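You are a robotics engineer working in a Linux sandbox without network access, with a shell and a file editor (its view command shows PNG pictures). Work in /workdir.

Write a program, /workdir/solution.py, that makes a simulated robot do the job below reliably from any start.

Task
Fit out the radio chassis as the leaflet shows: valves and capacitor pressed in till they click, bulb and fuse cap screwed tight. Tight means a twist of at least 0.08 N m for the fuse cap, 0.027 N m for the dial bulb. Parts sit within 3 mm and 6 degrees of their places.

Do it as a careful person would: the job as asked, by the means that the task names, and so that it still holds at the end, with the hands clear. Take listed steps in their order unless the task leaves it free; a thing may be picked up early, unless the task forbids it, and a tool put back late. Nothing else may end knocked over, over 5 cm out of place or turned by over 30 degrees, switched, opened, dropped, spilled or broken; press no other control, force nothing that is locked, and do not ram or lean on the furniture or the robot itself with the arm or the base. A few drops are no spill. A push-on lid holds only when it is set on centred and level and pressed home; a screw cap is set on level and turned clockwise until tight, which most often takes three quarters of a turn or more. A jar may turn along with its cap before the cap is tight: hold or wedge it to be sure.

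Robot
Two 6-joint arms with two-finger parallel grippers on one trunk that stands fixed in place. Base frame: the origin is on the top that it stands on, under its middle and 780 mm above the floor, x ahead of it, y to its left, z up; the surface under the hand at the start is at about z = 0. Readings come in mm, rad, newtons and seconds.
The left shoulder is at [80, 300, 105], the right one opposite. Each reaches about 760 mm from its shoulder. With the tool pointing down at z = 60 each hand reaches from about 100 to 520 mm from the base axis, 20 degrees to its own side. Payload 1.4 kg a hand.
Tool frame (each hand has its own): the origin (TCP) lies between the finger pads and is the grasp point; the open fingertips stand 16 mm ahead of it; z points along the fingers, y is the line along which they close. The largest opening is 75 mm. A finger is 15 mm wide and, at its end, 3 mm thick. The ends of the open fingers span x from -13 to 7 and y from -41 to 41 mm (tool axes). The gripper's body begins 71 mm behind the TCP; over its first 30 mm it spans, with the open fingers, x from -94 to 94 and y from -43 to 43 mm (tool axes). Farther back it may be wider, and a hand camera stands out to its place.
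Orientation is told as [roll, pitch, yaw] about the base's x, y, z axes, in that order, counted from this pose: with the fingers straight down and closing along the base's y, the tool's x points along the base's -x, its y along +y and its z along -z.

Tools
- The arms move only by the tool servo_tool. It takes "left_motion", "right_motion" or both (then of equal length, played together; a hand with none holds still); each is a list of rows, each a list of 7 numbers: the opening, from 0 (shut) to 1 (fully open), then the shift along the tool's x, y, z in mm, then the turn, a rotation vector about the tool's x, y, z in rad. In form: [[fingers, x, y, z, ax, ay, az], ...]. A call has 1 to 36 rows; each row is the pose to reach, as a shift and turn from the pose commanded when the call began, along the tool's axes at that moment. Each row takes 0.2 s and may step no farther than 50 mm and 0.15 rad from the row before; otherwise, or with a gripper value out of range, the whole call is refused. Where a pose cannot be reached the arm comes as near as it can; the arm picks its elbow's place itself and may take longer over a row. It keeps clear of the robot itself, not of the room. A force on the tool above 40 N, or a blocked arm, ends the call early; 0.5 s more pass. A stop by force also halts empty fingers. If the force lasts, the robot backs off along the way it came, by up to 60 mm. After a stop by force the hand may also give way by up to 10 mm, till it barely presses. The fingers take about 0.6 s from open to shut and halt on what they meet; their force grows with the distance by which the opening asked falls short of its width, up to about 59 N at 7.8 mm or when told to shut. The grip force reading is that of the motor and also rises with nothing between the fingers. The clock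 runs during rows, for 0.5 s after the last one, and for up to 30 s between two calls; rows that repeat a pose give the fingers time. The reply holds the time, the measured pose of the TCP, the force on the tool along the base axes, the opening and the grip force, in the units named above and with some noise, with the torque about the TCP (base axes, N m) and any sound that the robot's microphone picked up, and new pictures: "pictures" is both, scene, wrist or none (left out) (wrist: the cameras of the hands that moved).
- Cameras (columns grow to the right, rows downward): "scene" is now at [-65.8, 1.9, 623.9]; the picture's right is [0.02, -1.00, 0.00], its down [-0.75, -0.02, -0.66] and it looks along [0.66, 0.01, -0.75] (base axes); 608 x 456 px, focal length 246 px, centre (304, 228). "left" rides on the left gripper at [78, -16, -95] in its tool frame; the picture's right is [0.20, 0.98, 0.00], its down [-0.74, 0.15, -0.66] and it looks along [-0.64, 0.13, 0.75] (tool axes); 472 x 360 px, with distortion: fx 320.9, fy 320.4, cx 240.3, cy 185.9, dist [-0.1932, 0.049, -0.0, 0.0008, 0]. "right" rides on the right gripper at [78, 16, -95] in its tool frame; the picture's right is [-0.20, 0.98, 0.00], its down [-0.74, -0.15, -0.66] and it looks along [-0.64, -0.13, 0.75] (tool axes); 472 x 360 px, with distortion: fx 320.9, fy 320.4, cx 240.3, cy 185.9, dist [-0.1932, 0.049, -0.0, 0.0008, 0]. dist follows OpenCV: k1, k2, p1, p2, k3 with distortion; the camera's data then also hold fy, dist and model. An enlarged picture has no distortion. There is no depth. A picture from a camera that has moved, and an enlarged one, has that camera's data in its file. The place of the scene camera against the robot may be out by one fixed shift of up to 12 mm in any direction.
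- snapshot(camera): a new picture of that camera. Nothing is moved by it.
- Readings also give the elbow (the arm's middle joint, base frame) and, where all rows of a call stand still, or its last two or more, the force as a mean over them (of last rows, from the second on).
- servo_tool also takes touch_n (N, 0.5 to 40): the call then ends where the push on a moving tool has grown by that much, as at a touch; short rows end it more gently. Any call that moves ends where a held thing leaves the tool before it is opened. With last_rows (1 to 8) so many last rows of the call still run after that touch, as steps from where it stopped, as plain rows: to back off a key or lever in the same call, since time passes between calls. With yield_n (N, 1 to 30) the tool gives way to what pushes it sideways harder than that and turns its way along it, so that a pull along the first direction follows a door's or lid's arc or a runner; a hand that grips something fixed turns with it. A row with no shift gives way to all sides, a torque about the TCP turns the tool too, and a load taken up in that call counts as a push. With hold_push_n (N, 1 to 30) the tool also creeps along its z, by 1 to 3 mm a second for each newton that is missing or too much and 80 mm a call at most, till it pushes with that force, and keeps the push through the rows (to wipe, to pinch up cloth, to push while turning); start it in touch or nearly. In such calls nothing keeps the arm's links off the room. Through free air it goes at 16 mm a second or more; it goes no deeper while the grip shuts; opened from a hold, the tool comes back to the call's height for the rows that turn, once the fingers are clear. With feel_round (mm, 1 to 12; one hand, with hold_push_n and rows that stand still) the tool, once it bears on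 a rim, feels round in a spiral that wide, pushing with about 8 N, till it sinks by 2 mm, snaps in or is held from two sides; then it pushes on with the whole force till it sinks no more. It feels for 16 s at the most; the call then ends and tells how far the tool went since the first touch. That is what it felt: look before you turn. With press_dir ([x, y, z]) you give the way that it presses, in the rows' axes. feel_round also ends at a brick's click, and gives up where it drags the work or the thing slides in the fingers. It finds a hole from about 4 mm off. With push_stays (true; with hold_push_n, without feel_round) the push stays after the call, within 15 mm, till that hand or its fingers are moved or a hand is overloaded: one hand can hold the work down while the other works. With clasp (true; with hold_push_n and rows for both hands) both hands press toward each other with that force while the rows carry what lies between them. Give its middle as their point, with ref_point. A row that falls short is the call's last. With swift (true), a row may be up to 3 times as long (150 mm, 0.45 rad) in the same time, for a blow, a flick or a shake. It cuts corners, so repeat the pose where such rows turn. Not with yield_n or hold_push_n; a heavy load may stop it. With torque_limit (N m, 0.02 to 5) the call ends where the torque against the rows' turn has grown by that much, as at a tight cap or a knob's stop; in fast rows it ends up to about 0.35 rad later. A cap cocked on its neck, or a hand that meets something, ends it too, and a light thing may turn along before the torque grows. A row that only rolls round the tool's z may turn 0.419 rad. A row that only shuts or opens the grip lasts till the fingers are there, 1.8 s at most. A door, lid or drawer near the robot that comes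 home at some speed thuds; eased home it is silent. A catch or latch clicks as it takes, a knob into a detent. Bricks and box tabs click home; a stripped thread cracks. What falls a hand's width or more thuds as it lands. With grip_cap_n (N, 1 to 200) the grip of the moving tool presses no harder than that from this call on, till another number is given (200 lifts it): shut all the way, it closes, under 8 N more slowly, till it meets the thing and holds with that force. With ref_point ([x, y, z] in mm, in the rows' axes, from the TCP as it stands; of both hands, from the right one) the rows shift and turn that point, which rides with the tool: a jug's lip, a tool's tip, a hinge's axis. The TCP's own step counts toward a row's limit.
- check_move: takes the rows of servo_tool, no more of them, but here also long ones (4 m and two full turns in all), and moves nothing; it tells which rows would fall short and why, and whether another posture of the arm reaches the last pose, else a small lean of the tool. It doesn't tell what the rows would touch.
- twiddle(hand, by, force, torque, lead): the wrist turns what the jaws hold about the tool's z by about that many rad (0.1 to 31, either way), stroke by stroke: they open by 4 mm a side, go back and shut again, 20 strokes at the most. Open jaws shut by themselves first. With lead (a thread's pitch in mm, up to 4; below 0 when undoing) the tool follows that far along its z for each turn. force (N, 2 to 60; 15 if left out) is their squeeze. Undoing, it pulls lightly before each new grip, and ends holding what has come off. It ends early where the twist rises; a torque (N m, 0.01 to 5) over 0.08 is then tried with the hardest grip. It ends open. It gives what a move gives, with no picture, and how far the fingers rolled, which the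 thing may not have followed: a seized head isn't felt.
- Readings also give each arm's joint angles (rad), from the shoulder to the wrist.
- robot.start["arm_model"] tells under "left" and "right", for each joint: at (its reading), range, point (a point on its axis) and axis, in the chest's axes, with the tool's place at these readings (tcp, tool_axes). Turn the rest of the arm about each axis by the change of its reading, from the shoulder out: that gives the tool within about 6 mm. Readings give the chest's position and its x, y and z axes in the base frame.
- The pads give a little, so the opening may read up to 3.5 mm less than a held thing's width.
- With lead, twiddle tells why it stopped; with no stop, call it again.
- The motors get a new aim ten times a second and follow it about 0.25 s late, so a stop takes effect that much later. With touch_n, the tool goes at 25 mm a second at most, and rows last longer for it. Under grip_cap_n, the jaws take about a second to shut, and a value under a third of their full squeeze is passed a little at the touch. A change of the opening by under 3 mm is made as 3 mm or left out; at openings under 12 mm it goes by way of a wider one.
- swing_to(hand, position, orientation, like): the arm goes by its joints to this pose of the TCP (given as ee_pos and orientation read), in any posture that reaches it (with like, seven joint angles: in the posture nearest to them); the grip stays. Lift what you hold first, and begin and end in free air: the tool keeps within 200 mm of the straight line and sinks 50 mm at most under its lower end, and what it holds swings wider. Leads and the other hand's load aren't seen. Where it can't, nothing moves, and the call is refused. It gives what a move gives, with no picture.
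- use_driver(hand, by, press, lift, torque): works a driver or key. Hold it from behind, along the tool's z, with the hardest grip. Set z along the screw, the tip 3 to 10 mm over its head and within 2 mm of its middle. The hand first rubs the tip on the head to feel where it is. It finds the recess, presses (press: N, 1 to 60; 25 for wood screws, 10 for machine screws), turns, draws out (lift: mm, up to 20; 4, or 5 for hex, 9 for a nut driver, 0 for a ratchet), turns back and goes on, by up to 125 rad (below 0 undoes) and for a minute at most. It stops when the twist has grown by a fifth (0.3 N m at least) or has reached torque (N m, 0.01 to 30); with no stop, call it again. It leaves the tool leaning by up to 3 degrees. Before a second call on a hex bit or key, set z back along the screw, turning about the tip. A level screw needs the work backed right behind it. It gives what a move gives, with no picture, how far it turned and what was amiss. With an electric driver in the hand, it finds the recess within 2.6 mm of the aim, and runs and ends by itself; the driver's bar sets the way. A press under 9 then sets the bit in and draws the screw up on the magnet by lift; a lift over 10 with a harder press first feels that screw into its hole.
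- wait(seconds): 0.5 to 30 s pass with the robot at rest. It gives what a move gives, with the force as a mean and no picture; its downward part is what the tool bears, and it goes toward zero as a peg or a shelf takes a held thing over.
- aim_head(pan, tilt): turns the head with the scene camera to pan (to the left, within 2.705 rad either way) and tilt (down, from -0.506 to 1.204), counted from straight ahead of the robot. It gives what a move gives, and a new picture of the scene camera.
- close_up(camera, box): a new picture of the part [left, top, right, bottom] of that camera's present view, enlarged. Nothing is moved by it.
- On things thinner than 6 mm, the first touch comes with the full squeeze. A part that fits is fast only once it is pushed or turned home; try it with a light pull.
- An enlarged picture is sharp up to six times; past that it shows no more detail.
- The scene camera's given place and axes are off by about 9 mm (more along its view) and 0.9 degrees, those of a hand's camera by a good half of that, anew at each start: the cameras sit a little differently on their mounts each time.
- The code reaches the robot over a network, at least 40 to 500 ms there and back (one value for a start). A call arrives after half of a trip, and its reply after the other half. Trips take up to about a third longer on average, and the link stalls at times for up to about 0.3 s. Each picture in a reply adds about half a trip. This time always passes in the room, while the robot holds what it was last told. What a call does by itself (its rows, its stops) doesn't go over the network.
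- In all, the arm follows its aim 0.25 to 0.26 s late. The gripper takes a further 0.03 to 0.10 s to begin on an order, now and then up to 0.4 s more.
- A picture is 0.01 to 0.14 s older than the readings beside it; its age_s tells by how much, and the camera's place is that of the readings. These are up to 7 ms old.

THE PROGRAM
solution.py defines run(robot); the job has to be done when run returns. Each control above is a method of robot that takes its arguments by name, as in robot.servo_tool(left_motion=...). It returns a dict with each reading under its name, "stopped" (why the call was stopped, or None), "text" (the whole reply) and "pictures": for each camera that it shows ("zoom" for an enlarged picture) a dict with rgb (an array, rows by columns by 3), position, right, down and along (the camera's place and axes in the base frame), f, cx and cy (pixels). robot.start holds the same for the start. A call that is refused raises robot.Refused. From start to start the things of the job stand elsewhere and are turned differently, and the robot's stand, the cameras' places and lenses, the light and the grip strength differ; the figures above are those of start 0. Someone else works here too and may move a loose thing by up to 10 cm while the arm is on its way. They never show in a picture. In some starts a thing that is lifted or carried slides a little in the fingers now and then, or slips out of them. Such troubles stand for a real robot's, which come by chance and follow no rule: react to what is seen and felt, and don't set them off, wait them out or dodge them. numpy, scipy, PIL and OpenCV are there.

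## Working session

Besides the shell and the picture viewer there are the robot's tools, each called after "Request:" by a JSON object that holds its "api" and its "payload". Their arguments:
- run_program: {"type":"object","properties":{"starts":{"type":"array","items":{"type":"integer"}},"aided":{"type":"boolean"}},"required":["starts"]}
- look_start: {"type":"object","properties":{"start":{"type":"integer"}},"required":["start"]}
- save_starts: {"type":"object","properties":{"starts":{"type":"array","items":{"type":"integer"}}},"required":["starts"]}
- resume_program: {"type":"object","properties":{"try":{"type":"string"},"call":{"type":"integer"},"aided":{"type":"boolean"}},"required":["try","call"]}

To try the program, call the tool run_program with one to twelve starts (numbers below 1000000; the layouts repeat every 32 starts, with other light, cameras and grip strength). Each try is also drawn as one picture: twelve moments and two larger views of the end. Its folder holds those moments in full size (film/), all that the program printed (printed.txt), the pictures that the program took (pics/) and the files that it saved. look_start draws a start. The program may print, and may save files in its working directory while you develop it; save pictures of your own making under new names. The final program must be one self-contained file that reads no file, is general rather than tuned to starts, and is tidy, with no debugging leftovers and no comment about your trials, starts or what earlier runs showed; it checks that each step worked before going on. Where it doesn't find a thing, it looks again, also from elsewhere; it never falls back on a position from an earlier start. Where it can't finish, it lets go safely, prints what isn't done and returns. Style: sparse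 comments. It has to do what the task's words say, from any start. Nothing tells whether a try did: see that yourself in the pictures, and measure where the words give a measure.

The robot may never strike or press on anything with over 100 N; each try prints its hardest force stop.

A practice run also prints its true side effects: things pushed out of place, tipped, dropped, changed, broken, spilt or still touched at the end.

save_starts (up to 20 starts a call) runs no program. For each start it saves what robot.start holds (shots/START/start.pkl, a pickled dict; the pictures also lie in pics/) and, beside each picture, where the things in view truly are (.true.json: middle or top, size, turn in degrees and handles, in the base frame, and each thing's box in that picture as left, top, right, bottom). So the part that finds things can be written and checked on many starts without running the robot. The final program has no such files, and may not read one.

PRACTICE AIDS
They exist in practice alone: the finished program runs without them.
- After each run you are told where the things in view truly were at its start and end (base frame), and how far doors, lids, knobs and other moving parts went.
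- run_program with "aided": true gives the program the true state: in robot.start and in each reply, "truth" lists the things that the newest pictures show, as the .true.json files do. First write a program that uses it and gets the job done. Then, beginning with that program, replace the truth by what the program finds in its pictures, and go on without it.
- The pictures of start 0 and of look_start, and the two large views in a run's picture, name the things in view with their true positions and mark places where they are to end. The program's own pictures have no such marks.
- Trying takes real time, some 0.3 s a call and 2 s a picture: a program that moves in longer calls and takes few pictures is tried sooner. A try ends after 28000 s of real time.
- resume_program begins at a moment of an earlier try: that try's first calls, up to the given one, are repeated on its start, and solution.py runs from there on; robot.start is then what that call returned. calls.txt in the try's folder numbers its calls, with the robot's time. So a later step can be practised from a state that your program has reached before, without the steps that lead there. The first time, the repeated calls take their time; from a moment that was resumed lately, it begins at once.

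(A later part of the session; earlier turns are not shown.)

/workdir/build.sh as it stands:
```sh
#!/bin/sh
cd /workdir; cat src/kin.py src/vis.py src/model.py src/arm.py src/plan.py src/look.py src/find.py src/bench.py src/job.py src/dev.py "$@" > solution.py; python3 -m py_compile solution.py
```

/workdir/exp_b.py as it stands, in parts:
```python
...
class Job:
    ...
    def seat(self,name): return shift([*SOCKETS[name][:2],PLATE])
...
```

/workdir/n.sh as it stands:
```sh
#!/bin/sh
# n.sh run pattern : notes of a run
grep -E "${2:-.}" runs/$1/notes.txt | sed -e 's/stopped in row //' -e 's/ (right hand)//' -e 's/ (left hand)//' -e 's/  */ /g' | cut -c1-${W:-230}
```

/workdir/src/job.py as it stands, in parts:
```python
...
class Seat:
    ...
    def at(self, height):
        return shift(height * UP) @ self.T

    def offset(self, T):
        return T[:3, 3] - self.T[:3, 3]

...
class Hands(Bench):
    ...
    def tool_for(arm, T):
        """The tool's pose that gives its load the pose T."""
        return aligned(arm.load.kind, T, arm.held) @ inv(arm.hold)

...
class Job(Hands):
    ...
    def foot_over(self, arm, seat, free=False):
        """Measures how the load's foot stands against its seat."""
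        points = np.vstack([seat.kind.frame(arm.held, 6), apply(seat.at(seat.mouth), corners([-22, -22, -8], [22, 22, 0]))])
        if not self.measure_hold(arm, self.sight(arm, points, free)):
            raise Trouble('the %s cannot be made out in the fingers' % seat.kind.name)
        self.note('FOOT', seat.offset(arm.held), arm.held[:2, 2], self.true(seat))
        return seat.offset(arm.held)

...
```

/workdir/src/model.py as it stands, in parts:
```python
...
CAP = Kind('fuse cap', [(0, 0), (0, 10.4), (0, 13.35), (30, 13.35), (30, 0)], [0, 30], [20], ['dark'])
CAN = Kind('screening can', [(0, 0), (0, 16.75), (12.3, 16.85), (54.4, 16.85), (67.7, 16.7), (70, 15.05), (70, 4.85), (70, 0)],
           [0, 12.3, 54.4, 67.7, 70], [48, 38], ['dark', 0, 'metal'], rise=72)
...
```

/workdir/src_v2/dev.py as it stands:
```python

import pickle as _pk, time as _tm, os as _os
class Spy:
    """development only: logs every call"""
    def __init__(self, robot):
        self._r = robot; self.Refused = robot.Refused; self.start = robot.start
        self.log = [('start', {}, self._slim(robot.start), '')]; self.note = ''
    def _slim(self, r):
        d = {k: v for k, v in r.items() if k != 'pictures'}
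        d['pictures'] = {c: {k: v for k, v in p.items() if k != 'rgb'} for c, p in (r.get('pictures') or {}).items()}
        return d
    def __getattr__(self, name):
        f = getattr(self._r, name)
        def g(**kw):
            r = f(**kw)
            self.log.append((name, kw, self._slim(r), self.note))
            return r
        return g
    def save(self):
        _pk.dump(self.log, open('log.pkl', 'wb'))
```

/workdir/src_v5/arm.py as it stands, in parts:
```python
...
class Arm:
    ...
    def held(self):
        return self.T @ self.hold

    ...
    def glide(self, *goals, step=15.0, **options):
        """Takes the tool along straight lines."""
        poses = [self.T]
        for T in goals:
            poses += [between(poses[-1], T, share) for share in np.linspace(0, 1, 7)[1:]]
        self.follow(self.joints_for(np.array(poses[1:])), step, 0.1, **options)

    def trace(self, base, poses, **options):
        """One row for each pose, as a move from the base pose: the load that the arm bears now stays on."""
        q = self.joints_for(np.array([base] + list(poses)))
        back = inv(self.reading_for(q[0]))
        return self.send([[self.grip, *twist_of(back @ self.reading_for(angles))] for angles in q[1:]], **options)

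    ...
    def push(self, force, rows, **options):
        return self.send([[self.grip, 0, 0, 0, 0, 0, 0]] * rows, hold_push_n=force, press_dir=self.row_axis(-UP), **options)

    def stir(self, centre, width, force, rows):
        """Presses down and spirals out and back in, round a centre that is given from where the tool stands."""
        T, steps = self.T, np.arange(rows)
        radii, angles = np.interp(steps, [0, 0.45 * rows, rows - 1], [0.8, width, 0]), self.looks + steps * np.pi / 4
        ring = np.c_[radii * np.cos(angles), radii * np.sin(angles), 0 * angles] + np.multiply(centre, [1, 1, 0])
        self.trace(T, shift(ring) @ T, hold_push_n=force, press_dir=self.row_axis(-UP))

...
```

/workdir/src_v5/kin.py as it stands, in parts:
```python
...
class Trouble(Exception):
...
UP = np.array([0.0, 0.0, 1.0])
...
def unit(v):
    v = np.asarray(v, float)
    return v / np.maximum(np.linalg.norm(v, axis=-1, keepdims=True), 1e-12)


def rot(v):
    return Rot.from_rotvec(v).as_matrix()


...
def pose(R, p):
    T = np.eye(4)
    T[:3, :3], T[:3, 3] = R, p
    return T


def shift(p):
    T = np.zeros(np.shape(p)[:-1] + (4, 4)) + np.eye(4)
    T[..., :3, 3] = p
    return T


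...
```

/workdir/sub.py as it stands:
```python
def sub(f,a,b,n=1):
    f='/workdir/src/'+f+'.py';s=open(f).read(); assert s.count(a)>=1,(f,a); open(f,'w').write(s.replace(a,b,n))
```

```bash
cd /workdir && python3 - <<'E'
from sub import sub
sub('arm','''    def wriggle(self, point, force):''','''    def sway(self, foot, gap):
        """Sinks through the gap and a little farther while the load's foot swings round, to slip a tube over a rim."""
        T, steps = self.T, np.arange(32)
        radii, angles = np.interp(steps, [0, 3, 26, 31], [1, 3, 5.5, 0]), self.looks + steps * np.pi / 4
        ring = np.c_[radii * np.cos(angles), radii * np.sin(angles), 0 * angles]
        turns = rot(0.011 * np.cross(ring, UP) + np.outer(0.015 * radii * np.sin(steps * np.pi / 3), UP))
        depths = np.linspace(0, gap[2] + 4, 32)
        ways = ring - gap * [1, 1, 0] - np.outer(depths, UP) + np.outer(0.4 * np.maximum(depths - gap[2], 0), self.inward)
        self.trace(T, [pose(R, foot + way) @ shift(-foot) @ T for R, way in zip(turns, ways)])

    def wriggle(self, point, force):''')
sub('arm','''    @property
    def rest(self):''','''    @property
    def inward(self):
        """Toward the arm's foot; a hand that presses down gives way in the other direction."""
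        return unit((self.foot - self.T)[:3, 3] * [1, 1, 0])

    @property
    def rest(self):''')
sub('job','''        for _ in range(5):
            arm.glide(self.tool_for(arm, seat.at(seat.mouth + 9)), step=8)
            self.foot_over(arm, seat, True)
            arm.glide(self.tool_for(arm, seat.at(seat.mouth + 4)), step=3)
            arm.glide(self.tool_for(arm, seat.at(seat.mouth + 1.5)), step=3)
            foot = seat.offset(arm.held)
            arm.push(2, 3)
            if seat.offset(arm.held)[2] < seat.mouth - 4 and self.foot_over(arm, seat)[2] < seat.mouth - 2.2:
                return
            for width in (3, 3.5, 4.5):
                arm.stir(-foot, width, 2, 32)
                foot = self.foot_over(arm, seat)
                if foot[2] < seat.mouth - 2.2 or (seat.kind is CAP and width > 3 and np.hypot(*foot[:2]) < 2):
                    return
                if np.hypot(*foot[:2]) > 6 or arm.held[2, 2] < 0.997:
                    break
            arm.glide(shift(8 * UP) @ arm.T, step=4)
        raise Trouble('the %s does not go into its socket' % seat.kind.name)
''','''        for _ in range(5):
            arm.glide(self.tool_for(arm, seat.at(seat.mouth + 9)), step=8)
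            self.foot_over(arm, seat, True)
            arm.glide(self.tool_for(arm, seat.at(seat.mouth + 4.5)), step=3)
            arm.glide(self.tool_for(arm, seat.at(seat.mouth + 2)), step=3)
            if self.slip_over(arm, seat) if seat.kind is CAN else self.feel_in(arm, seat):
                return
            arm.glide(shift(8 * UP) @ arm.T, step=4)
        raise Trouble('the %s does not go into its socket' % seat.kind.name)

    def slip_over(self, arm, seat):
        arm.sway(arm.held[:3, 3], seat.offset(arm.held) - seat.mouth * UP)
        return self.foot_over(arm, seat)[2] < seat.mouth - 1

    def feel_in(self, arm, seat):
        foot = seat.offset(arm.held) - arm.inward
        arm.push(2, 3)
        if seat.offset(arm.held)[2] < seat.mouth - 4 and self.foot_over(arm, seat)[2] < seat.mouth - 2.2:
            return True
        for width in (3, 3.5, 4.5):
            arm.stir(-foot, width, 2, 32)
            foot = self.foot_over(arm, seat)
            if foot[2] < seat.mouth - 2.2 or (seat.kind is CAP and width > 3 and np.hypot(*foot[:2]) < 2):
                return True
            if np.hypot(*foot[:2]) > 6 or arm.held[2, 2] < 0.997:
                break
        return False
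''')
E
./build.sh; : > tmp/steps; echo 300 > tmp/calls; echo 7000 > tmp/limit; cp -r src src_v6
```

```text
(no output)
```

Request:
{"api": "run_program", "payload": {"starts": [32,33,34,41,42,43,44,45], "aided": true}}

```text
start 32: the program ran to its end; ended at 1557 s after 888 calls; force stops 0; side effects: none; picture: runs/019_start32/film.png
truly, at the start (base frame, mm): radio chassis middle [384.0, 20.0, 59.0], turned -90.0 degrees; screening can middle [390.0, 235.0, 44.0], turned -90.0 degrees; screening can middle [236.0, 249.0, 16.0], turned -88.0 degrees; screening can middle [359.0, -183.0, 44.0], turned -180.0 degrees; copper coil middle [283.0, -234.0, 37.0], turned -113.0 degrees; fuse cartridge middle [276.0, -110.0, 27.0], turned -15.0 degrees; small valve middle [259.0, 99.0, 11.0], turned 172.0 degrees; small valve middle [469.0, 380.0, 20.0], turned -137.0 degrees; small valve middle [496.0, 314.0, 20.0], turned 17.0 degrees; large valve middle [465.0, 235.0, 55.0], turned -90.0 degrees; red valve middle [465.0, -195.0, 49.0], turned -90.0 degrees; blue capacitor middle [397.0, -426.0, 15.0], turned 45.0 degrees; fuse cap middle [375.0, -305.0, 24.0], turned 109.0 degrees; dial bulb middle [416.0, -210.0, 17.0], turned 121.0 degrees; rechargeable battery middle [300.0, -440.0, 25.0], turned -71.0 degrees; number wheel middle [505.0, -470.0, 52.0], turned to 0.0 degrees (shut 0.0, open 270.0)
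truly, at the end (base frame, mm): radio chassis middle [386.0, 21.0, 59.0], turned -91.0 degrees; screening can middle [355.0, 147.0, 92.0], turned -114.0 degrees; screening can middle [351.0, -77.0, 92.0], turned -49.0 degrees; screening can middle [353.0, 35.0, 92.0], turned -159.0 degrees; silver coil middle [355.0, 91.0, 85.0], turned 89.0 degrees; copper coil middle [352.0, -21.0, 85.0], turned -1.0 degrees; small valve middle [356.0, 147.0, 89.0], turned 65.0 degrees; small valve middle [353.0, 35.0, 88.0], turned 7.0 degrees; large valve middle [434.0, 63.0, 103.0], turned -109.0 degrees; red valve middle [431.0, -57.0, 97.0], turned -94.0 degrees; blue capacitor middle [432.0, 2.0, 91.0], turned -38.0 degrees; fuse cap middle [435.0, -115.0, 84.0], turned 135.0 degrees; dial bulb middle [382.0, -124.0, 74.0], turned 176.0 degrees; rechargeable battery middle [300.0, -440.0, 25.0], turned -71.0 degrees; battery middle [240.0, -440.0, 25.0], turned -48.0 degrees; rechargeable battery middle [300.0, -485.0, 25.0], turned -180.0 degrees
truly, parts that move: number wheel turns from 0 (shut) to 270 (open) degrees: 0 at the start, 0 to 0 on the way, 0 at the end; coin counter switch slides from 0 (shut) to 25 (open) mm: 0 at the start, 0 to 0 on the way, 0 at the end

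start 33: the program ran to its end; ended at 1494 s after 841 calls; force stops 0; side effects: none; picture: runs/019_start33/film.png
truly, at the start (base frame, mm): radio chassis middle [384.0, -80.0, 59.0], turned -90.0 degrees; screening can middle [390.0, 135.0, 44.0], turned -90.0 degrees; screening can middle [366.0, 245.0, 44.0], turned -157.0 degrees; screening can middle [375.0, -279.0, 44.0], turned -108.0 degrees; silver coil middle [458.0, 245.0, 37.0], turned -120.0 degrees; copper coil middle [405.0, -413.0, 37.0], turned 5.0 degrees; fuse cartridge middle [255.0, -236.0, 6.0], turned -90.0 degrees; small valve middle [307.0, 116.0, 20.0], turned -6.0 degrees; small valve middle [291.0, 241.0, 20.0], turned 86.0 degrees; small valve middle [377.0, 328.0, 11.0], turned 16.0 degrees; large valve middle [465.0, 135.0, 55.0], turned -90.0 degrees; red valve middle [465.0, -295.0, 49.0], turned -90.0 degrees; blue capacitor middle [478.0, -443.0, 24.0], turned 167.0 degrees; fuse cap middle [347.0, -426.0, 24.0], turned -86.0 degrees; dial bulb middle [451.0, -387.0, 17.0], turned 72.0 degrees; radio board middle [390.0, -80.0, 9.0], turned -90.0 degrees
truly, at the end (base frame, mm): radio chassis middle [384.0, -80.0, 59.0], turned -90.0 degrees; screening can middle [350.0, -178.0, 92.0], turned -99.0 degrees; screening can middle [351.0, 46.0, 92.0], turned 176.0 degrees; screening can middle [351.0, -67.0, 92.0], turned -132.0 degrees; silver coil middle [350.0, -11.0, 85.0], turned -180.0 degrees; copper coil middle [350.0, -123.0, 85.0], turned 90.0 degrees; small valve middle [350.0, 45.0, 88.0], turned -1.0 degrees; large valve middle [430.0, -37.0, 103.0], turned -116.0 degrees; red valve middle [430.0, -157.0, 97.0], turned -82.0 degrees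; blue capacitor middle [430.0, -98.0, 91.0], turned -39.0 degrees; fuse cap middle [435.0, -215.0, 84.0], turned -61.0 degrees; dial bulb middle [382.0, -225.0, 74.0], turned 158.0 degrees; rechargeable battery middle [300.0, -540.0, 25.0], turned -71.0 degrees; battery middle [240.0, -540.0, 25.0], turned -48.0 degrees; rechargeable battery middle [300.0, -585.0, 25.0], turned -180.0 degrees; battery middle [240.0, -585.0, 25.0], turned 161.0 degrees
truly, parts that move: number wheel turns from 0 (shut) to 270 (open) degrees: 0 at the start, 0 to 0 on the way, 0 at the end; coin counter switch slides from 0 (shut) to 25 (open) mm: 0 at the start, 0 to 0 on the way, 0 at the end

start 34: the program ran to its end; ended at 1277 s after 589 calls; force stops 10, the hardest at 51 N; side effects: rad fuse cap is still touched; picture: runs/019_start34/film.png
truly, at the start (base frame, mm): radio chassis middle [384.0, -80.0, 59.0], turned -90.0 degrees; screening can middle [390.0, 135.0, 44.0], turned -90.0 degrees; screening can middle [455.0, 330.0, 17.0], turned -1.0 degrees; screening can middle [362.0, -298.0, 44.0], turned -42.0 degrees; silver coil middle [402.0, 236.0, 37.0], turned -13.0 degrees; copper coil middle [528.0, -440.0, 28.0], turned 177.0 degrees; fuse cartridge middle [315.0, -295.0, 27.0], turned -90.0 degrees; small valve middle [220.0, 62.0, 11.0], turned -20.0 degrees; small valve middle [327.0, 328.0, 11.0], turned -172.0 degrees; small valve middle [368.0, 332.0, 11.0], turned 76.0 degrees; large valve middle [465.0, 135.0, 55.0], turned -90.0 degrees; red valve middle [452.0, -291.0, 25.0], turned -39.0 degrees; blue capacitor middle [477.0, -430.0, 24.0], turned 148.0 degrees; fuse cap middle [351.0, -453.0, 24.0], turned 106.0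 degrees; radio board middle [390.0, -80.0, 9.0], turned -90.0 degrees; rechargeable battery middle [300.0, -540.0, 25.0], turned -71.0 degrees
truly, at the end (base frame, mm): radio chassis middle [330.0, -90.0, 59.0], turned -110.0 degrees; screening can middle [391.0, 135.0, 44.0], turned -90.0 degrees; screening can middle [456.0, 330.0, 17.0], turned -2.0 degrees; screening can middle [363.0, -298.0, 44.0], turned -42.0 degrees; silver coil middle [403.0, 236.0, 37.0], turned -13.0 degrees; copper coil middle [528.0, -440.0, 28.0], turned 177.0 degrees; fuse cartridge middle [330.0, -152.0, 75.0], turned -127.0 degrees; small valve middle [220.0, 62.0, 11.0], turned -20.0 degrees; small valve middle [327.0, 328.0, 11.0], turned -172.0 degrees; small valve middle [368.0, 332.0, 11.0], turned 76.0 degrees; large valve middle [466.0, 136.0, 55.0], turned -90.0 degrees; red valve middle [453.0, -291.0, 25.0], turned -39.0 degrees; blue capacitor middle [478.0, -429.0, 24.0], turned 148.0 degrees; fuse cap middle [334.0, -218.0, 92.0], turned 147.0 degrees; dial bulb middle [280.0, -226.0, 74.0], turned 126.0 degrees; radio board middle [391.0, -80.0, 9.0], turned -90.0 degrees
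truly, parts that move: number wheel turns from 0 (shut) to 270 (open) degrees: 0 at the start, 0 to 0 on the way, 0 at the end; coin counter switch slides from 0 (shut) to 25 (open) mm: 0 at the start, 0 to 0 on the way, 0 at the end
FAILED fuse fuse 
FAILED fuse cap fuse the right arm was stopped: stopped in row 6 (right hand): the force on the tool passed its limit at 51 N (the readings are from after the stop); the commanded pose is now the measured one
step=4)
    ~~~~~~~~~^^^^^^^^^^^^^^^^^^^^^^^^^^^^^^^^^^^^^^^^^^^^^^^^^^
  File "solution.py", line 765, in glide
    self.follow(self.joints_for(np.array(poses[1:])), step, 0.1, **options)
    ~~~~~~~~~~~^^^^^^^^^^^^^^^^^^^^^^^^^^^^^^^^^^^^^^^^^^^^^^^^^^^^^^^^^^^^
  File "solution.py", line 758, in follow
    raise Trouble('the %s arm was stopped: %s' % (self.hand, self.reply['stopped']))
<run_path>.Trouble: the right arm was stopped: stopped in row 7 (right hand): the force on the tool passed its limit at 50 N (the readings are from after the stop); the commanded pose is now the measured one

start 41: the program ran to its end; ended at 1641 s after 961 calls; force stops 0; side effects: none; picture: runs/019_start41/film.png
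truly, at the start (base frame, mm): radio chassis middle [384.0, -30.0, 59.0], turned -90.0 degrees; screening can middle [366.0, 171.0, 44.0], turned 151.0 degrees; screening can middle [292.0, 212.0, 44.0], turned 168.0 degrees; screening can middle [402.0, -228.0, 44.0], turned -117.0 degrees; silver coil middle [447.0, 289.0, 37.0], turned 161.0 degrees; copper coil middle [556.0, -318.0, 13.0], turned -178.0 degrees; fuse cartridge middle [260.0, -169.0, 18.0], turned -18.0 degrees; small valve middle [279.0, 157.0, 20.0], turned -61.0 degrees; small valve middle [226.0, 356.0, 11.0], turned -105.0 degrees; small valve middle [257.0, 293.0, 11.0], turned -174.0 degrees; large valve middle [465.0, 185.0, 55.0], turned -90.0 degrees; red valve middle [465.0, -245.0, 49.0], turned -90.0 degrees; blue capacitor middle [416.0, -304.0, 24.0], turned 5.0 degrees; fuse cap middle [306.0, -434.0, 13.0], turned -178.0 degrees; dial bulb middle [450.0, -381.0, 17.0], turned 123.0 degrees; number wheel middle [505.0, -520.0, 52.0], turned to 0.0 degrees (shut 0.0, open 270.0)
truly, at the end (base frame, mm): radio chassis middle [383.0, -30.0, 59.0], turned -90.0 degrees; screening can middle [350.0, -17.0, 92.0], turned 128.0 degrees; screening can middle [350.0, 95.0, 92.0], turned 152.0 degrees; screening can middle [350.0, -129.0, 92.0], turned -169.0 degrees; silver coil middle [350.0, 39.0, 85.0], turned 90.0 degrees; copper coil middle [350.0, -73.0, 85.0], turned 90.0 degrees; large valve middle [430.0, 13.0, 103.0], turned -108.0 degrees; red valve middle [429.0, -107.0, 97.0], turned -79.0 degrees; blue capacitor middle [430.0, -48.0, 91.0], turned -114.0 degrees; fuse cap middle [434.0, -165.0, 84.0], turned -118.0 degrees; dial bulb middle [381.0, -175.0, 74.0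], turned -64.0 degrees; battery middle [240.0, -490.0, 25.0], turned -48.0 degrees; rechargeable battery middle [300.0, -490.0, 25.0], turned -71.0 degrees; battery middle [240.0, -535.0, 25.0], turned 161.0 degrees; rechargeable battery middle [300.0, -535.0, 25.0], turned -180.0 degrees; battery middle [300.0, -580.0, 25.0], turned -157.0 degrees
truly, parts that move: number wheel turns from 0 (shut) to 270 (open) degrees: 0 at the start, 0 to 0 on the way, 0 at the end; coin counter switch slides from 0 (shut) to 25 (open) mm: 0 at the start, 0 to 0 on the way, 0 at the end

start 42: the program ran to its end; ended at 5930 s after 2845 calls; force stops 2, the hardest at 49 N; side effects: rad valve0 on the floor; picture: runs/019_start42/film.png
truly, at the start (base frame, mm): radio chassis middle [384.0, -80.0, 59.0], turned -90.0 degrees; screening can middle [390.0, 135.0, 44.0], turned -90.0 degrees; screening can middle [365.0, 379.0, 35.0], turned -99.0 degrees; screening can middle [352.0, -278.0, 44.0], turned 149.0 degrees; silver coil middle [440.0, 313.0, 28.0], turned 0.0 degrees; copper coil middle [286.0, -353.0, 37.0], turned -163.0 degrees; fuse cartridge middle [308.0, -270.0, 27.0], turned -72.0 degrees; small valve middle [311.0, 113.0, 20.0], turned -48.0 degrees; small valve middle [479.0, 283.0, 20.0], turned 75.0 degrees; small valve middle [455.0, 242.0, 20.0], turned -16.0 degrees; large valve middle [465.0, 135.0, 55.0], turned -90.0 degrees; red valve middle [460.0, -277.0, 24.0], turned 93.0 degrees; blue capacitor middle [399.0, -448.0, 24.0], turned 47.0 degrees; dial bulb middle [437.0, -405.0, 17.0], turned 96.0 degrees; radio board middle [390.0, -80.0, 9.0], turned -90.0 degrees; radio leaflet middle [605.0, -80.0, 133.0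], turned -90.0 degrees
truly, at the end (base frame, mm): radio chassis middle [363.0, -105.0, 59.0], turned -72.0 degrees; screening can middle [250.0, 116.0, 35.0], turned 137.0 degrees; screening can middle [208.0, 55.0, 17.0], turned -147.0 degrees; screening can middle [445.0, -356.0, 26.0], turned 164.0 degrees; silver coil middle [440.0, 313.0, 28.0], turned 0.0 degrees; copper coil middle [286.0, -353.0, 37.0], turned -163.0 degrees; small valve middle [479.0, 283.0, 20.0], turned 75.0 degrees; small valve middle [153.0, -113.0, 31.0], turned -31.0 degrees; large valve middle [154.0, -11.0, 46.0], turned -145.0 degrees; red valve middle [247.0, -115.0, 40.0], turned -111.0 degrees; blue capacitor middle [183.0, 184.0, 34.0], turned 7.0 degrees; fuse cap middle [455.0, -217.0, 84.0], turned 19.0 degrees; dial bulb middle [407.0, -243.0, 74.0], turned 120.0 degrees; rechargeable battery middle [300.0, -540.0, 25.0], turned -71.0 degrees; battery middle [240.0, -540.0, 25.0], turned -48.0 degrees; rechargeable battery middle [300.0, -585.0, 25.0], turned -180.0 degrees
truly, parts that move: number wheel turns from 0 (shut) to 270 (open) degrees: 0 at the start, 0 to 0 on the way, 0 at the end; coin counter switch slides from 0 (shut) to 25 (open) mm: 0 at the start, 0 to 0 on the way, 0 at the end
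FAILED fuse cap fuse 
FAILED large valve large valve 
FAILED capacitor capacitor 
FAILED red valve red valve 
FAILED small valve left 
FAILED small valve middle 
FAILED small valve right 
FAILED screening can left

start 43: the program ran to its end; ended at 1965 s after 1165 calls; force stops 0; side effects: none; picture: runs/019_start43/film.png
truly, at the start (base frame, mm): radio chassis middle [384.0, -80.0, 59.0], turned -90.0 degrees; screening can middle [402.0, 124.0, 44.0], turned 84.0 degrees; screening can middle [541.0, 217.0, 16.0], turned 88.0 degrees; screening can middle [370.0, -296.0, 44.0], turned -140.0 degrees; silver coil middle [271.0, 386.0, 28.0], turned 153.0 degrees; fuse cartridge middle [315.0, -295.0, 27.0], turned -90.0 degrees; small valve middle [207.0, 96.0, 11.0], turned 15.0 degrees; small valve middle [293.0, 365.0, 11.0], turned 133.0 degrees; small valve middle [262.0, 231.0, 16.0], turned 162.0 degrees; large valve middle [465.0, 135.0, 55.0], turned -90.0 degrees; red valve middle [465.0, -295.0, 49.0], turned -90.0 degrees; blue capacitor middle [432.0, -376.0, 24.0], turned 21.0 degrees; fuse cap middle [342.0, -485.0, 13.0], turned -172.0 degrees; dial bulb middle [242.0, -397.0, 8.0], turned 126.0 degrees; radio board middle [390.0, -80.0, 9.0], turned -90.0 degrees; radio leaflet middle [605.0, -80.0, 133.0], turned -90.0 degrees
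truly, at the end (base frame, mm): radio chassis middle [385.0, -80.0, 59.0], turned -90.0 degrees; screening can middle [351.0, 45.0, 92.0], turned 120.0 degrees; screening can middle [359.0, -189.0, 96.0], turned -153.0 degrees; screening can middle [351.0, -67.0, 92.0], turned -113.0 degrees; silver coil middle [351.0, -11.0, 85.0], turned 89.0 degrees; copper coil middle [351.0, -123.0, 85.0], turned -90.0 degrees; large valve middle [431.0, -37.0, 103.0], turned -120.0 degrees; red valve middle [431.0, -157.0, 97.0], turned -82.0 degrees; blue capacitor middle [431.0, -98.0, 91.0], turned -46.0 degrees; fuse cap middle [436.0, -215.0, 84.0], turned -82.0 degrees; dial bulb middle [383.0, -225.0, 74.0], turned 165.0 degrees; rechargeable battery middle [300.0, -540.0, 25.0], turned -71.0 degrees; battery middle [240.0, -540.0, 25.0], turned -48.0 degrees; rechargeable battery middle [300.0, -585.0, 25.0], turned -180.0 degrees; battery middle [240.0, -585.0, 25.0], turned 161.0 degrees; battery middle [300.0, -630.0, 25.0], turned -157.0 degrees
truly, parts that move: number wheel turns from 0 (shut) to 270 (open) degrees: 0 at the start, 0 to 0 on the way, 0 at the end; coin counter switch slides from 0 (shut) to 25 (open) mm: 0 at the start, 0 to 0 on the way, 0 at the end

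start 44: the program ran to its end; ended at 1810 s after 848 calls; force stops 0; side effects: none; picture: runs/019_start44/film.png
truly, at the start (base frame, mm): radio chassis middle [384.0, 20.0, 59.0], turned -90.0 degrees; screening can middle [369.0, 217.0, 44.0], turned -105.0 degrees; screening can middle [390.0, -195.0, 44.0], turned -90.0 degrees; copper coil middle [559.0, -274.0, 13.0], turned -103.0 degrees; fuse cartridge middle [285.0, -180.0, 27.0], turned -154.0 degrees; small valve middle [165.0, 22.0, 11.0], turned 39.0 degrees; small valve middle [436.0, 468.0, 11.0], turned 102.0 degrees; small valve middle [311.0, 322.0, 20.0], turned 36.0 degrees; large valve middle [465.0, 235.0, 55.0], turned -90.0 degrees; red valve middle [465.0, -195.0, 49.0], turned -90.0 degrees; blue capacitor middle [366.0, -267.0, 24.0], turned -30.0 degrees; fuse cap middle [383.0, -316.0, 24.0], turned -100.0 degrees; dial bulb middle [477.0, -322.0, 17.0], turned 79.0 degrees; rechargeable battery middle [300.0, -440.0, 25.0], turned -71.0 degrees; number wheel middle [505.0, -470.0, 52.0], turned to 0.0 degrees (shut 0.0, open 270.0); label embosser middle [527.0, -478.0, 43.0], turned -90.0 degrees
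truly, at the end (base frame, mm): radio chassis middle [384.0, 20.0, 59.0], turned -90.0 degrees; screening can middle [351.0, -79.0, 92.0], turned -90.0 degrees; screening can middle [351.0, 145.0, 92.0], turned -105.0 degrees; screening can middle [350.0, 34.0, 92.0], turned -73.0 degrees; silver coil middle [351.0, 89.0, 85.0], turned 90.0 degrees; copper coil middle [350.0, -22.0, 85.0], turned 90.0 degrees; small valve middle [350.0, -79.0, 88.0], turned 21.0 degrees; large valve middle [430.0, 63.0, 103.0], turned -109.0 degrees; red valve middle [430.0, -57.0, 97.0], turned -82.0 degrees; blue capacitor middle [430.0, 2.0, 91.0], turned -22.0 degrees; fuse cap middle [435.0, -115.0, 84.0], turned -44.0 degrees; dial bulb middle [382.0, -125.0, 74.0], turned 178.0 degrees; rechargeable battery middle [300.0, -440.0, 25.0], turned -71.0 degrees; battery middle [240.0, -440.0, 25.0], turned -48.0 degrees; rechargeable battery middle [300.0, -485.0, 25.0], turned -180.0 degrees; battery middle [240.0, -485.0, 25.0], turned 161.0 degrees
truly, parts that move: number wheel turns from 0 (shut) to 270 (open) degrees: 0 at the start, 0 to 0 on the way, 0 at the end; coin counter switch slides from 0 (shut) to 25 (open) mm: 0 at the start, 0 to 0 on the way, 0 at the end

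start 45: the program ran to its end; ended at 1815 s after 971 calls; force stops 0; side effects: none; picture: runs/019_start45/film.png
truly, at the start (base frame, mm): radio chassis middle [384.0, 70.0, 59.0], turned -90.0 degrees; screening can middle [390.0, 271.0, 44.0], turned 106.0 degrees; screening can middle [379.0, 366.0, 44.0], turned 179.0 degrees; screening can middle [390.0, -145.0, 44.0], turned -90.0 degrees; silver coil middle [557.0, 388.0, 13.0], turned 97.0 degrees; copper coil middle [221.0, -154.0, 13.0], turned 54.0 degrees; fuse cartridge middle [322.0, -124.0, 27.0], turned -39.0 degrees; small valve middle [258.0, 182.0, 16.0], turned 151.0 degrees; small valve middle [249.0, 339.0, 15.0], turned 142.0 degrees; large valve middle [465.0, 285.0, 55.0], turned -90.0 degrees; red valve middle [465.0, -145.0, 49.0], turned -90.0 degrees; blue capacitor middle [427.0, -319.0, 21.0], turned -126.0 degrees; fuse cap middle [333.0, -334.0, 15.0], turned -166.0 degrees; dial bulb middle [274.0, -231.0, 17.0], turned -79.0 degrees; rechargeable battery middle [300.0, -390.0, 25.0], turned -71.0 degrees; number wheel middle [505.0, -420.0, 52.0], turned to 0.0 degrees (shut 0.0, open 270.0)
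truly, at the end (base frame, mm): radio chassis middle [385.0, 70.0, 59.0], turned -90.0 degrees; screening can middle [352.0, -29.0, 92.0], turned 96.0 degrees; screening can middle [351.0, 195.0, 92.0], turned 157.0 degrees; screening can middle [352.0, 83.0, 92.0], turned -62.0 degrees; silver coil middle [351.0, 139.0, 85.0], turned -90.0 degrees; copper coil middle [351.0, 27.0, 85.0], turned -180.0 degrees; small valve middle [364.0, 259.0, 20.0], turned 51.0 degrees; large valve middle [431.0, 113.0, 103.0], turned -114.0 degrees; red valve middle [431.0, -7.0, 97.0], turned -101.0 degrees; blue capacitor middle [431.0, 52.0, 91.0], turned 4.0 degrees; fuse cap middle [436.0, -65.0, 84.0], turned -140.0 degrees; dial bulb middle [383.0, -75.0, 74.0], turned 178.0 degrees; battery middle [240.0, -390.0, 25.0], turned -48.0 degrees; rechargeable battery middle [300.0, -390.0, 25.0], turned -71.0 degrees; battery middle [240.0, -435.0, 25.0], turned 161.0 degrees; rechargeable battery middle [300.0, -435.0, 25.0], turned -180.0 degrees
truly, parts that move: number wheel turns from 0 (shut) to 270 (open) degrees: 0 at the start, 0 to 0 on the way, 0 at the end; coin counter switch slides from 0 (shut) to 25 (open) mm: 0 at the start, 0 to 0 on the way, 0 at the end; embosser lever turns from 0 (shut) to 35 (open) degrees: -0 at the start, -0 to -0 on the way, -0 at the end
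```

```bash
cd /workdir
for s in 32 33 41 43 44 45; do echo == $s; W=150 ./n.sh 019_start$s '^[0-9]+ (TROUBLE|FAILED|missed|NOT|hidden|changed)|Error'; W=60 ./n.sh 019_start$s 'DONE' | awk '{printf "%s ", $1}'; ./n.sh 019_start$s DONE | tail -1; done
```

```text
== 32
228 262 366 399 450 484 532 599 663 703 743 805 837 886 886 DONE silver coil silver coil t 1551 real 2654 cpu 201 MB 310
== 33
213 263 364 397 451 485 553 618 682 713 744 776 807 839 839 DONE silver coil silver coil t 1488 real 2614 cpu 200 MB 297
== 41
88 TROUBLE the bulb is not where it was
254 291 459 494 547 581 629 680 732 763 794 861 927 959 959 DONE silver coil silver coil t 1635 real 2812 cpu 219 MB 315
== 43
414 TROUBLE the capacitor is not where it was
481 TROUBLE the left arm was stopped: 5: the held thing left the tool; the commanded pose is now the measured one
551 missed 30.09 | F [-0.1, 1.8, 0.6] M [-0.06, 0.02, -0.03] o 0.0 g 35 
553 TROUBLE the fingers missed the capacitor
935 TROUBLE row 1 steps farther than a row can; nothing moved
1055 TROUBLE the right hand cannot make out the chassis
191 225 376 409 631 664 713 778 844 875 906 1013 1131 1162 1162 DONE silver coil silver coil t 1959 real 2894 cpu 273 MB 321
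== 44
187 219 320 354 402 436 487 552 618 649 716 747 813 846 846 DONE silver coil silver coil t 1802 real 2920 cpu 184 MB 305
== 45
233 TROUBLE the fuse cap is not where it was
519 TROUBLE the left arm was stopped: 5: the arm was blocked (forearm on something outside); the commanded pose is now the measured one
193 228 372 406 470 503 599 663 728 759 799 849 898 969 969 DONE silver coil silver coil t 1808 real 2891 cpu 234 MB 313
```

```bash
cd /workdir && for s in 34 42; do echo == $s; W=170 ./n.sh 019_start$s '^[0-9]+ (move|TROUBLE|FAILED|DONE|missed|EXAM|NOT|press|hidden|changed)|Error' | head -32; done
```

```text
== 34
83 move bulb right level 1 cost 4.6 tilt 70 for bulb
98 move bulb right level 0 cost 0.4 tilt 20 for bulb
123 EXAMINE 0.86 62 [-0.21 -0.03 5.08] [0. 0.] true [-0.8 1. 5.5] 144.0 0
195 EXAMINE 0.92 46 [ 0.54 -0.04 -1.41] [-0.01 0.02] true [-0.8 1. -0.5] 146.0 0
195 DONE bulb bulb t 452 real 894 cpu 113 MB 309
198 move fuse right level 0 cost 4.0 tilt 30 for fuse
238 TROUBLE the right hand cannot make out the chassis
279 move fuse right level 0 cost 2.7 tilt 20 for fuse
281 move fuse right level 0 cost 3.7 tilt 10 for fuse
289 TROUBLE row 1 steps farther than a row can; nothing moved
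298 TROUBLE the right arm was stopped: 6: the force on the tool passed its limit at 42 N (the readings are from after the stop); the commanded pose is now the measured on
303 TROUBLE the right arm was stopped: 6: the force on the tool passed its limit at 43 N (the readings are from after the stop); the commanded pose is now the measured on
354 move fuse right level 0 cost 2.5 tilt 10 for fuse
365 TROUBLE the right hand cannot make out the chassis
415 move fuse right level 0 cost 2.5 tilt 10 for fuse
426 TROUBLE the right hand cannot make out the chassis
475 move fuse right level 0 cost 2.5 tilt 10 for fuse
486 TROUBLE the right hand cannot make out the chassis
535 FAILED fuse fuse 
537 move fuse cap right level 0 cost 0.3 tilt 20 for fuse
548 TROUBLE the right hand cannot make out the chassis
553 TROUBLE the right arm was stopped: 7: the force on the tool passed its limit at 46 N (the readings are from after the stop); the commanded pose is now the measured on
558 TROUBLE the right arm was stopped: 6: the force on the tool passed its limit at 48 N (the readings are from after the stop); the commanded pose is now the measured on
563 TROUBLE the right arm was stopped: 7: the force on the tool passed its limit at 45 N (the readings are from after the stop); the commanded pose is now the measured on
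568 TROUBLE the right arm was stopped: 6: the force on the tool passed its limit at 48 N (the readings are from after the stop); the commanded pose is now the measured on
573 TROUBLE the right arm was stopped: 6: the force on the tool passed its limit at 49 N (the readings are from after the stop); the commanded pose is now the measured on
578 TROUBLE the right arm was stopped: 5: the force on the tool passed its limit at 46 N (the readings are from after the stop); the commanded pose is now the measured on
583 TROUBLE the right arm was stopped: 6: the force on the tool passed its limit at 51 N (the readings are from after the stop); the commanded pose is now the measured on
583 FAILED fuse cap fuse the right arm was stopped: 6: the force on the tool passed its limit at 51 N (the readings are from after the stop); the commanded pose is now th
== 42
84 move bulb right level 1 cost 6.4 tilt -55 for bulb
101 move bulb right level 0 cost 1.0 tilt 20 for bulb
129 EXAMINE 0.88 63 [-0.25 0.03 4.94] [0. 0.] true [-0.8 1. 5.5] 96.0 0
201 EXAMINE 0.92 45 [ 0.53 -0.14 -1.17] [-0.01 0.02] true [-0.8 1. -0.5] 101.0 0
201 DONE bulb bulb t 404 real 886 cpu 118 MB 299
204 move fuse right level 0 cost 4.2 tilt 30 for fuse
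238 EXAMINE 0.77 59 [ 0.11 0.08 -0.52] [-0.01 0. ] true [ 0. 0.9 -0.5] -46.0 3
238 DONE fuse fuse t 461 real 1025 cpu 123 MB 299
241 move fuse cap right level 0 cost 0.3 tilt 20 for fuse
270 EXAMINE 0.86 120 [ 0.84 0.22 16.03] [-0.02 -0. ] true [-2. 0.9 17.5] 1.0 0
327 TROUBLE row 1 steps farther than a row can; nothing moved
367 move fuse cap right level 0 cost 0.4 tilt 20 for fuse
369 move fuse cap right level 0 cost 0.9 tilt 20 for fuse
380 TROUBLE the right hand cannot make out the chassis
431 move fuse cap right level 0 cost 0.8 tilt 20 for fuse
433 move fuse cap right level 0 cost 0.3 tilt 20 for fuse
444 TROUBLE the right hand cannot make out the chassis
496 move fuse cap right level 0 cost 1.8 tilt 20 for fuse
498 move fuse cap right level 0 cost 0.5 tilt 20 for fuse
512 TROUBLE the right arm was stopped: 5: the held thing left the tool; the commanded pose is now the measured one
554 FAILED fuse cap fuse 
556 move large valve left level 0 cost 0.5 tilt 30 for large valve
567 TROUBLE the left hand cannot make out the chassis
616 move large valve right level 0 cost 0.2 tilt 20 for large valve
629 TROUBLE the right hand cannot make out the chassis
678 move large valve right level 0 cost 0.2 tilt 20 for large valve
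689 TROUBLE the right hand cannot make out the chassis
737 move large valve right level 0 cost 0.1 tilt 20 for large valve
748 TROUBLE the right hand cannot make out the chassis
798 move large valve right level 0 cost 0.2 tilt 20 for large valve
811 TROUBLE the right hand cannot make out the chassis
860 FAILED large valve large valve 
```

```bash
cd /workdir && ls && wc -l src/*.py && ls runs | tail -20
```

```text
__pycache__
build.sh
cal2.py
cal3.py
cal_chassis.py
cal_coil.py
cal_dome.py
cal_dome2.py
cal_dome3.py
cal_fing.py
cal_fing2.py
cal_fing3.py
cal_parts.py
cal_parts2.py
data.py
exp1.py
exp2.py
exp3.py
exp4.py
exp5.py
exp6.py
exp7.py
exp8.py
exp9.py
exp_b.py
exp_base.py
f.sh
layouts.py
lib.py
lib_old.py
mont.py
n.sh
pics
py
recs.py
runs
shots
show_parts.py
solution.py
src
src_old
src_v2
src_v3
src_v4
src_v5
src_v6
start0
sub.py
t_chassis.py
t_col.py
t_find.py
t_gt.py
t_land.py
t_plan.py
t_survey.py
tmp
tools.py
v.py
   268 src/arm.py
   159 src/bench.py
    95 src/dev.py
   266 src/find.py
   383 src/job.py
   152 src/kin.py
    88 src/look.py
   193 src/model.py
   224 src/plan.py
   219 src/vis.py
  2047 total
016_start37
016_start38
016_start39
016_start40
017_start35
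017_start36
017_start39
017_start40
018_start35
018_start36
018_start39
018_start40
019_start32
019_start33
019_start34
019_start41
019_start42
019_start43
019_start44
019_start45
```

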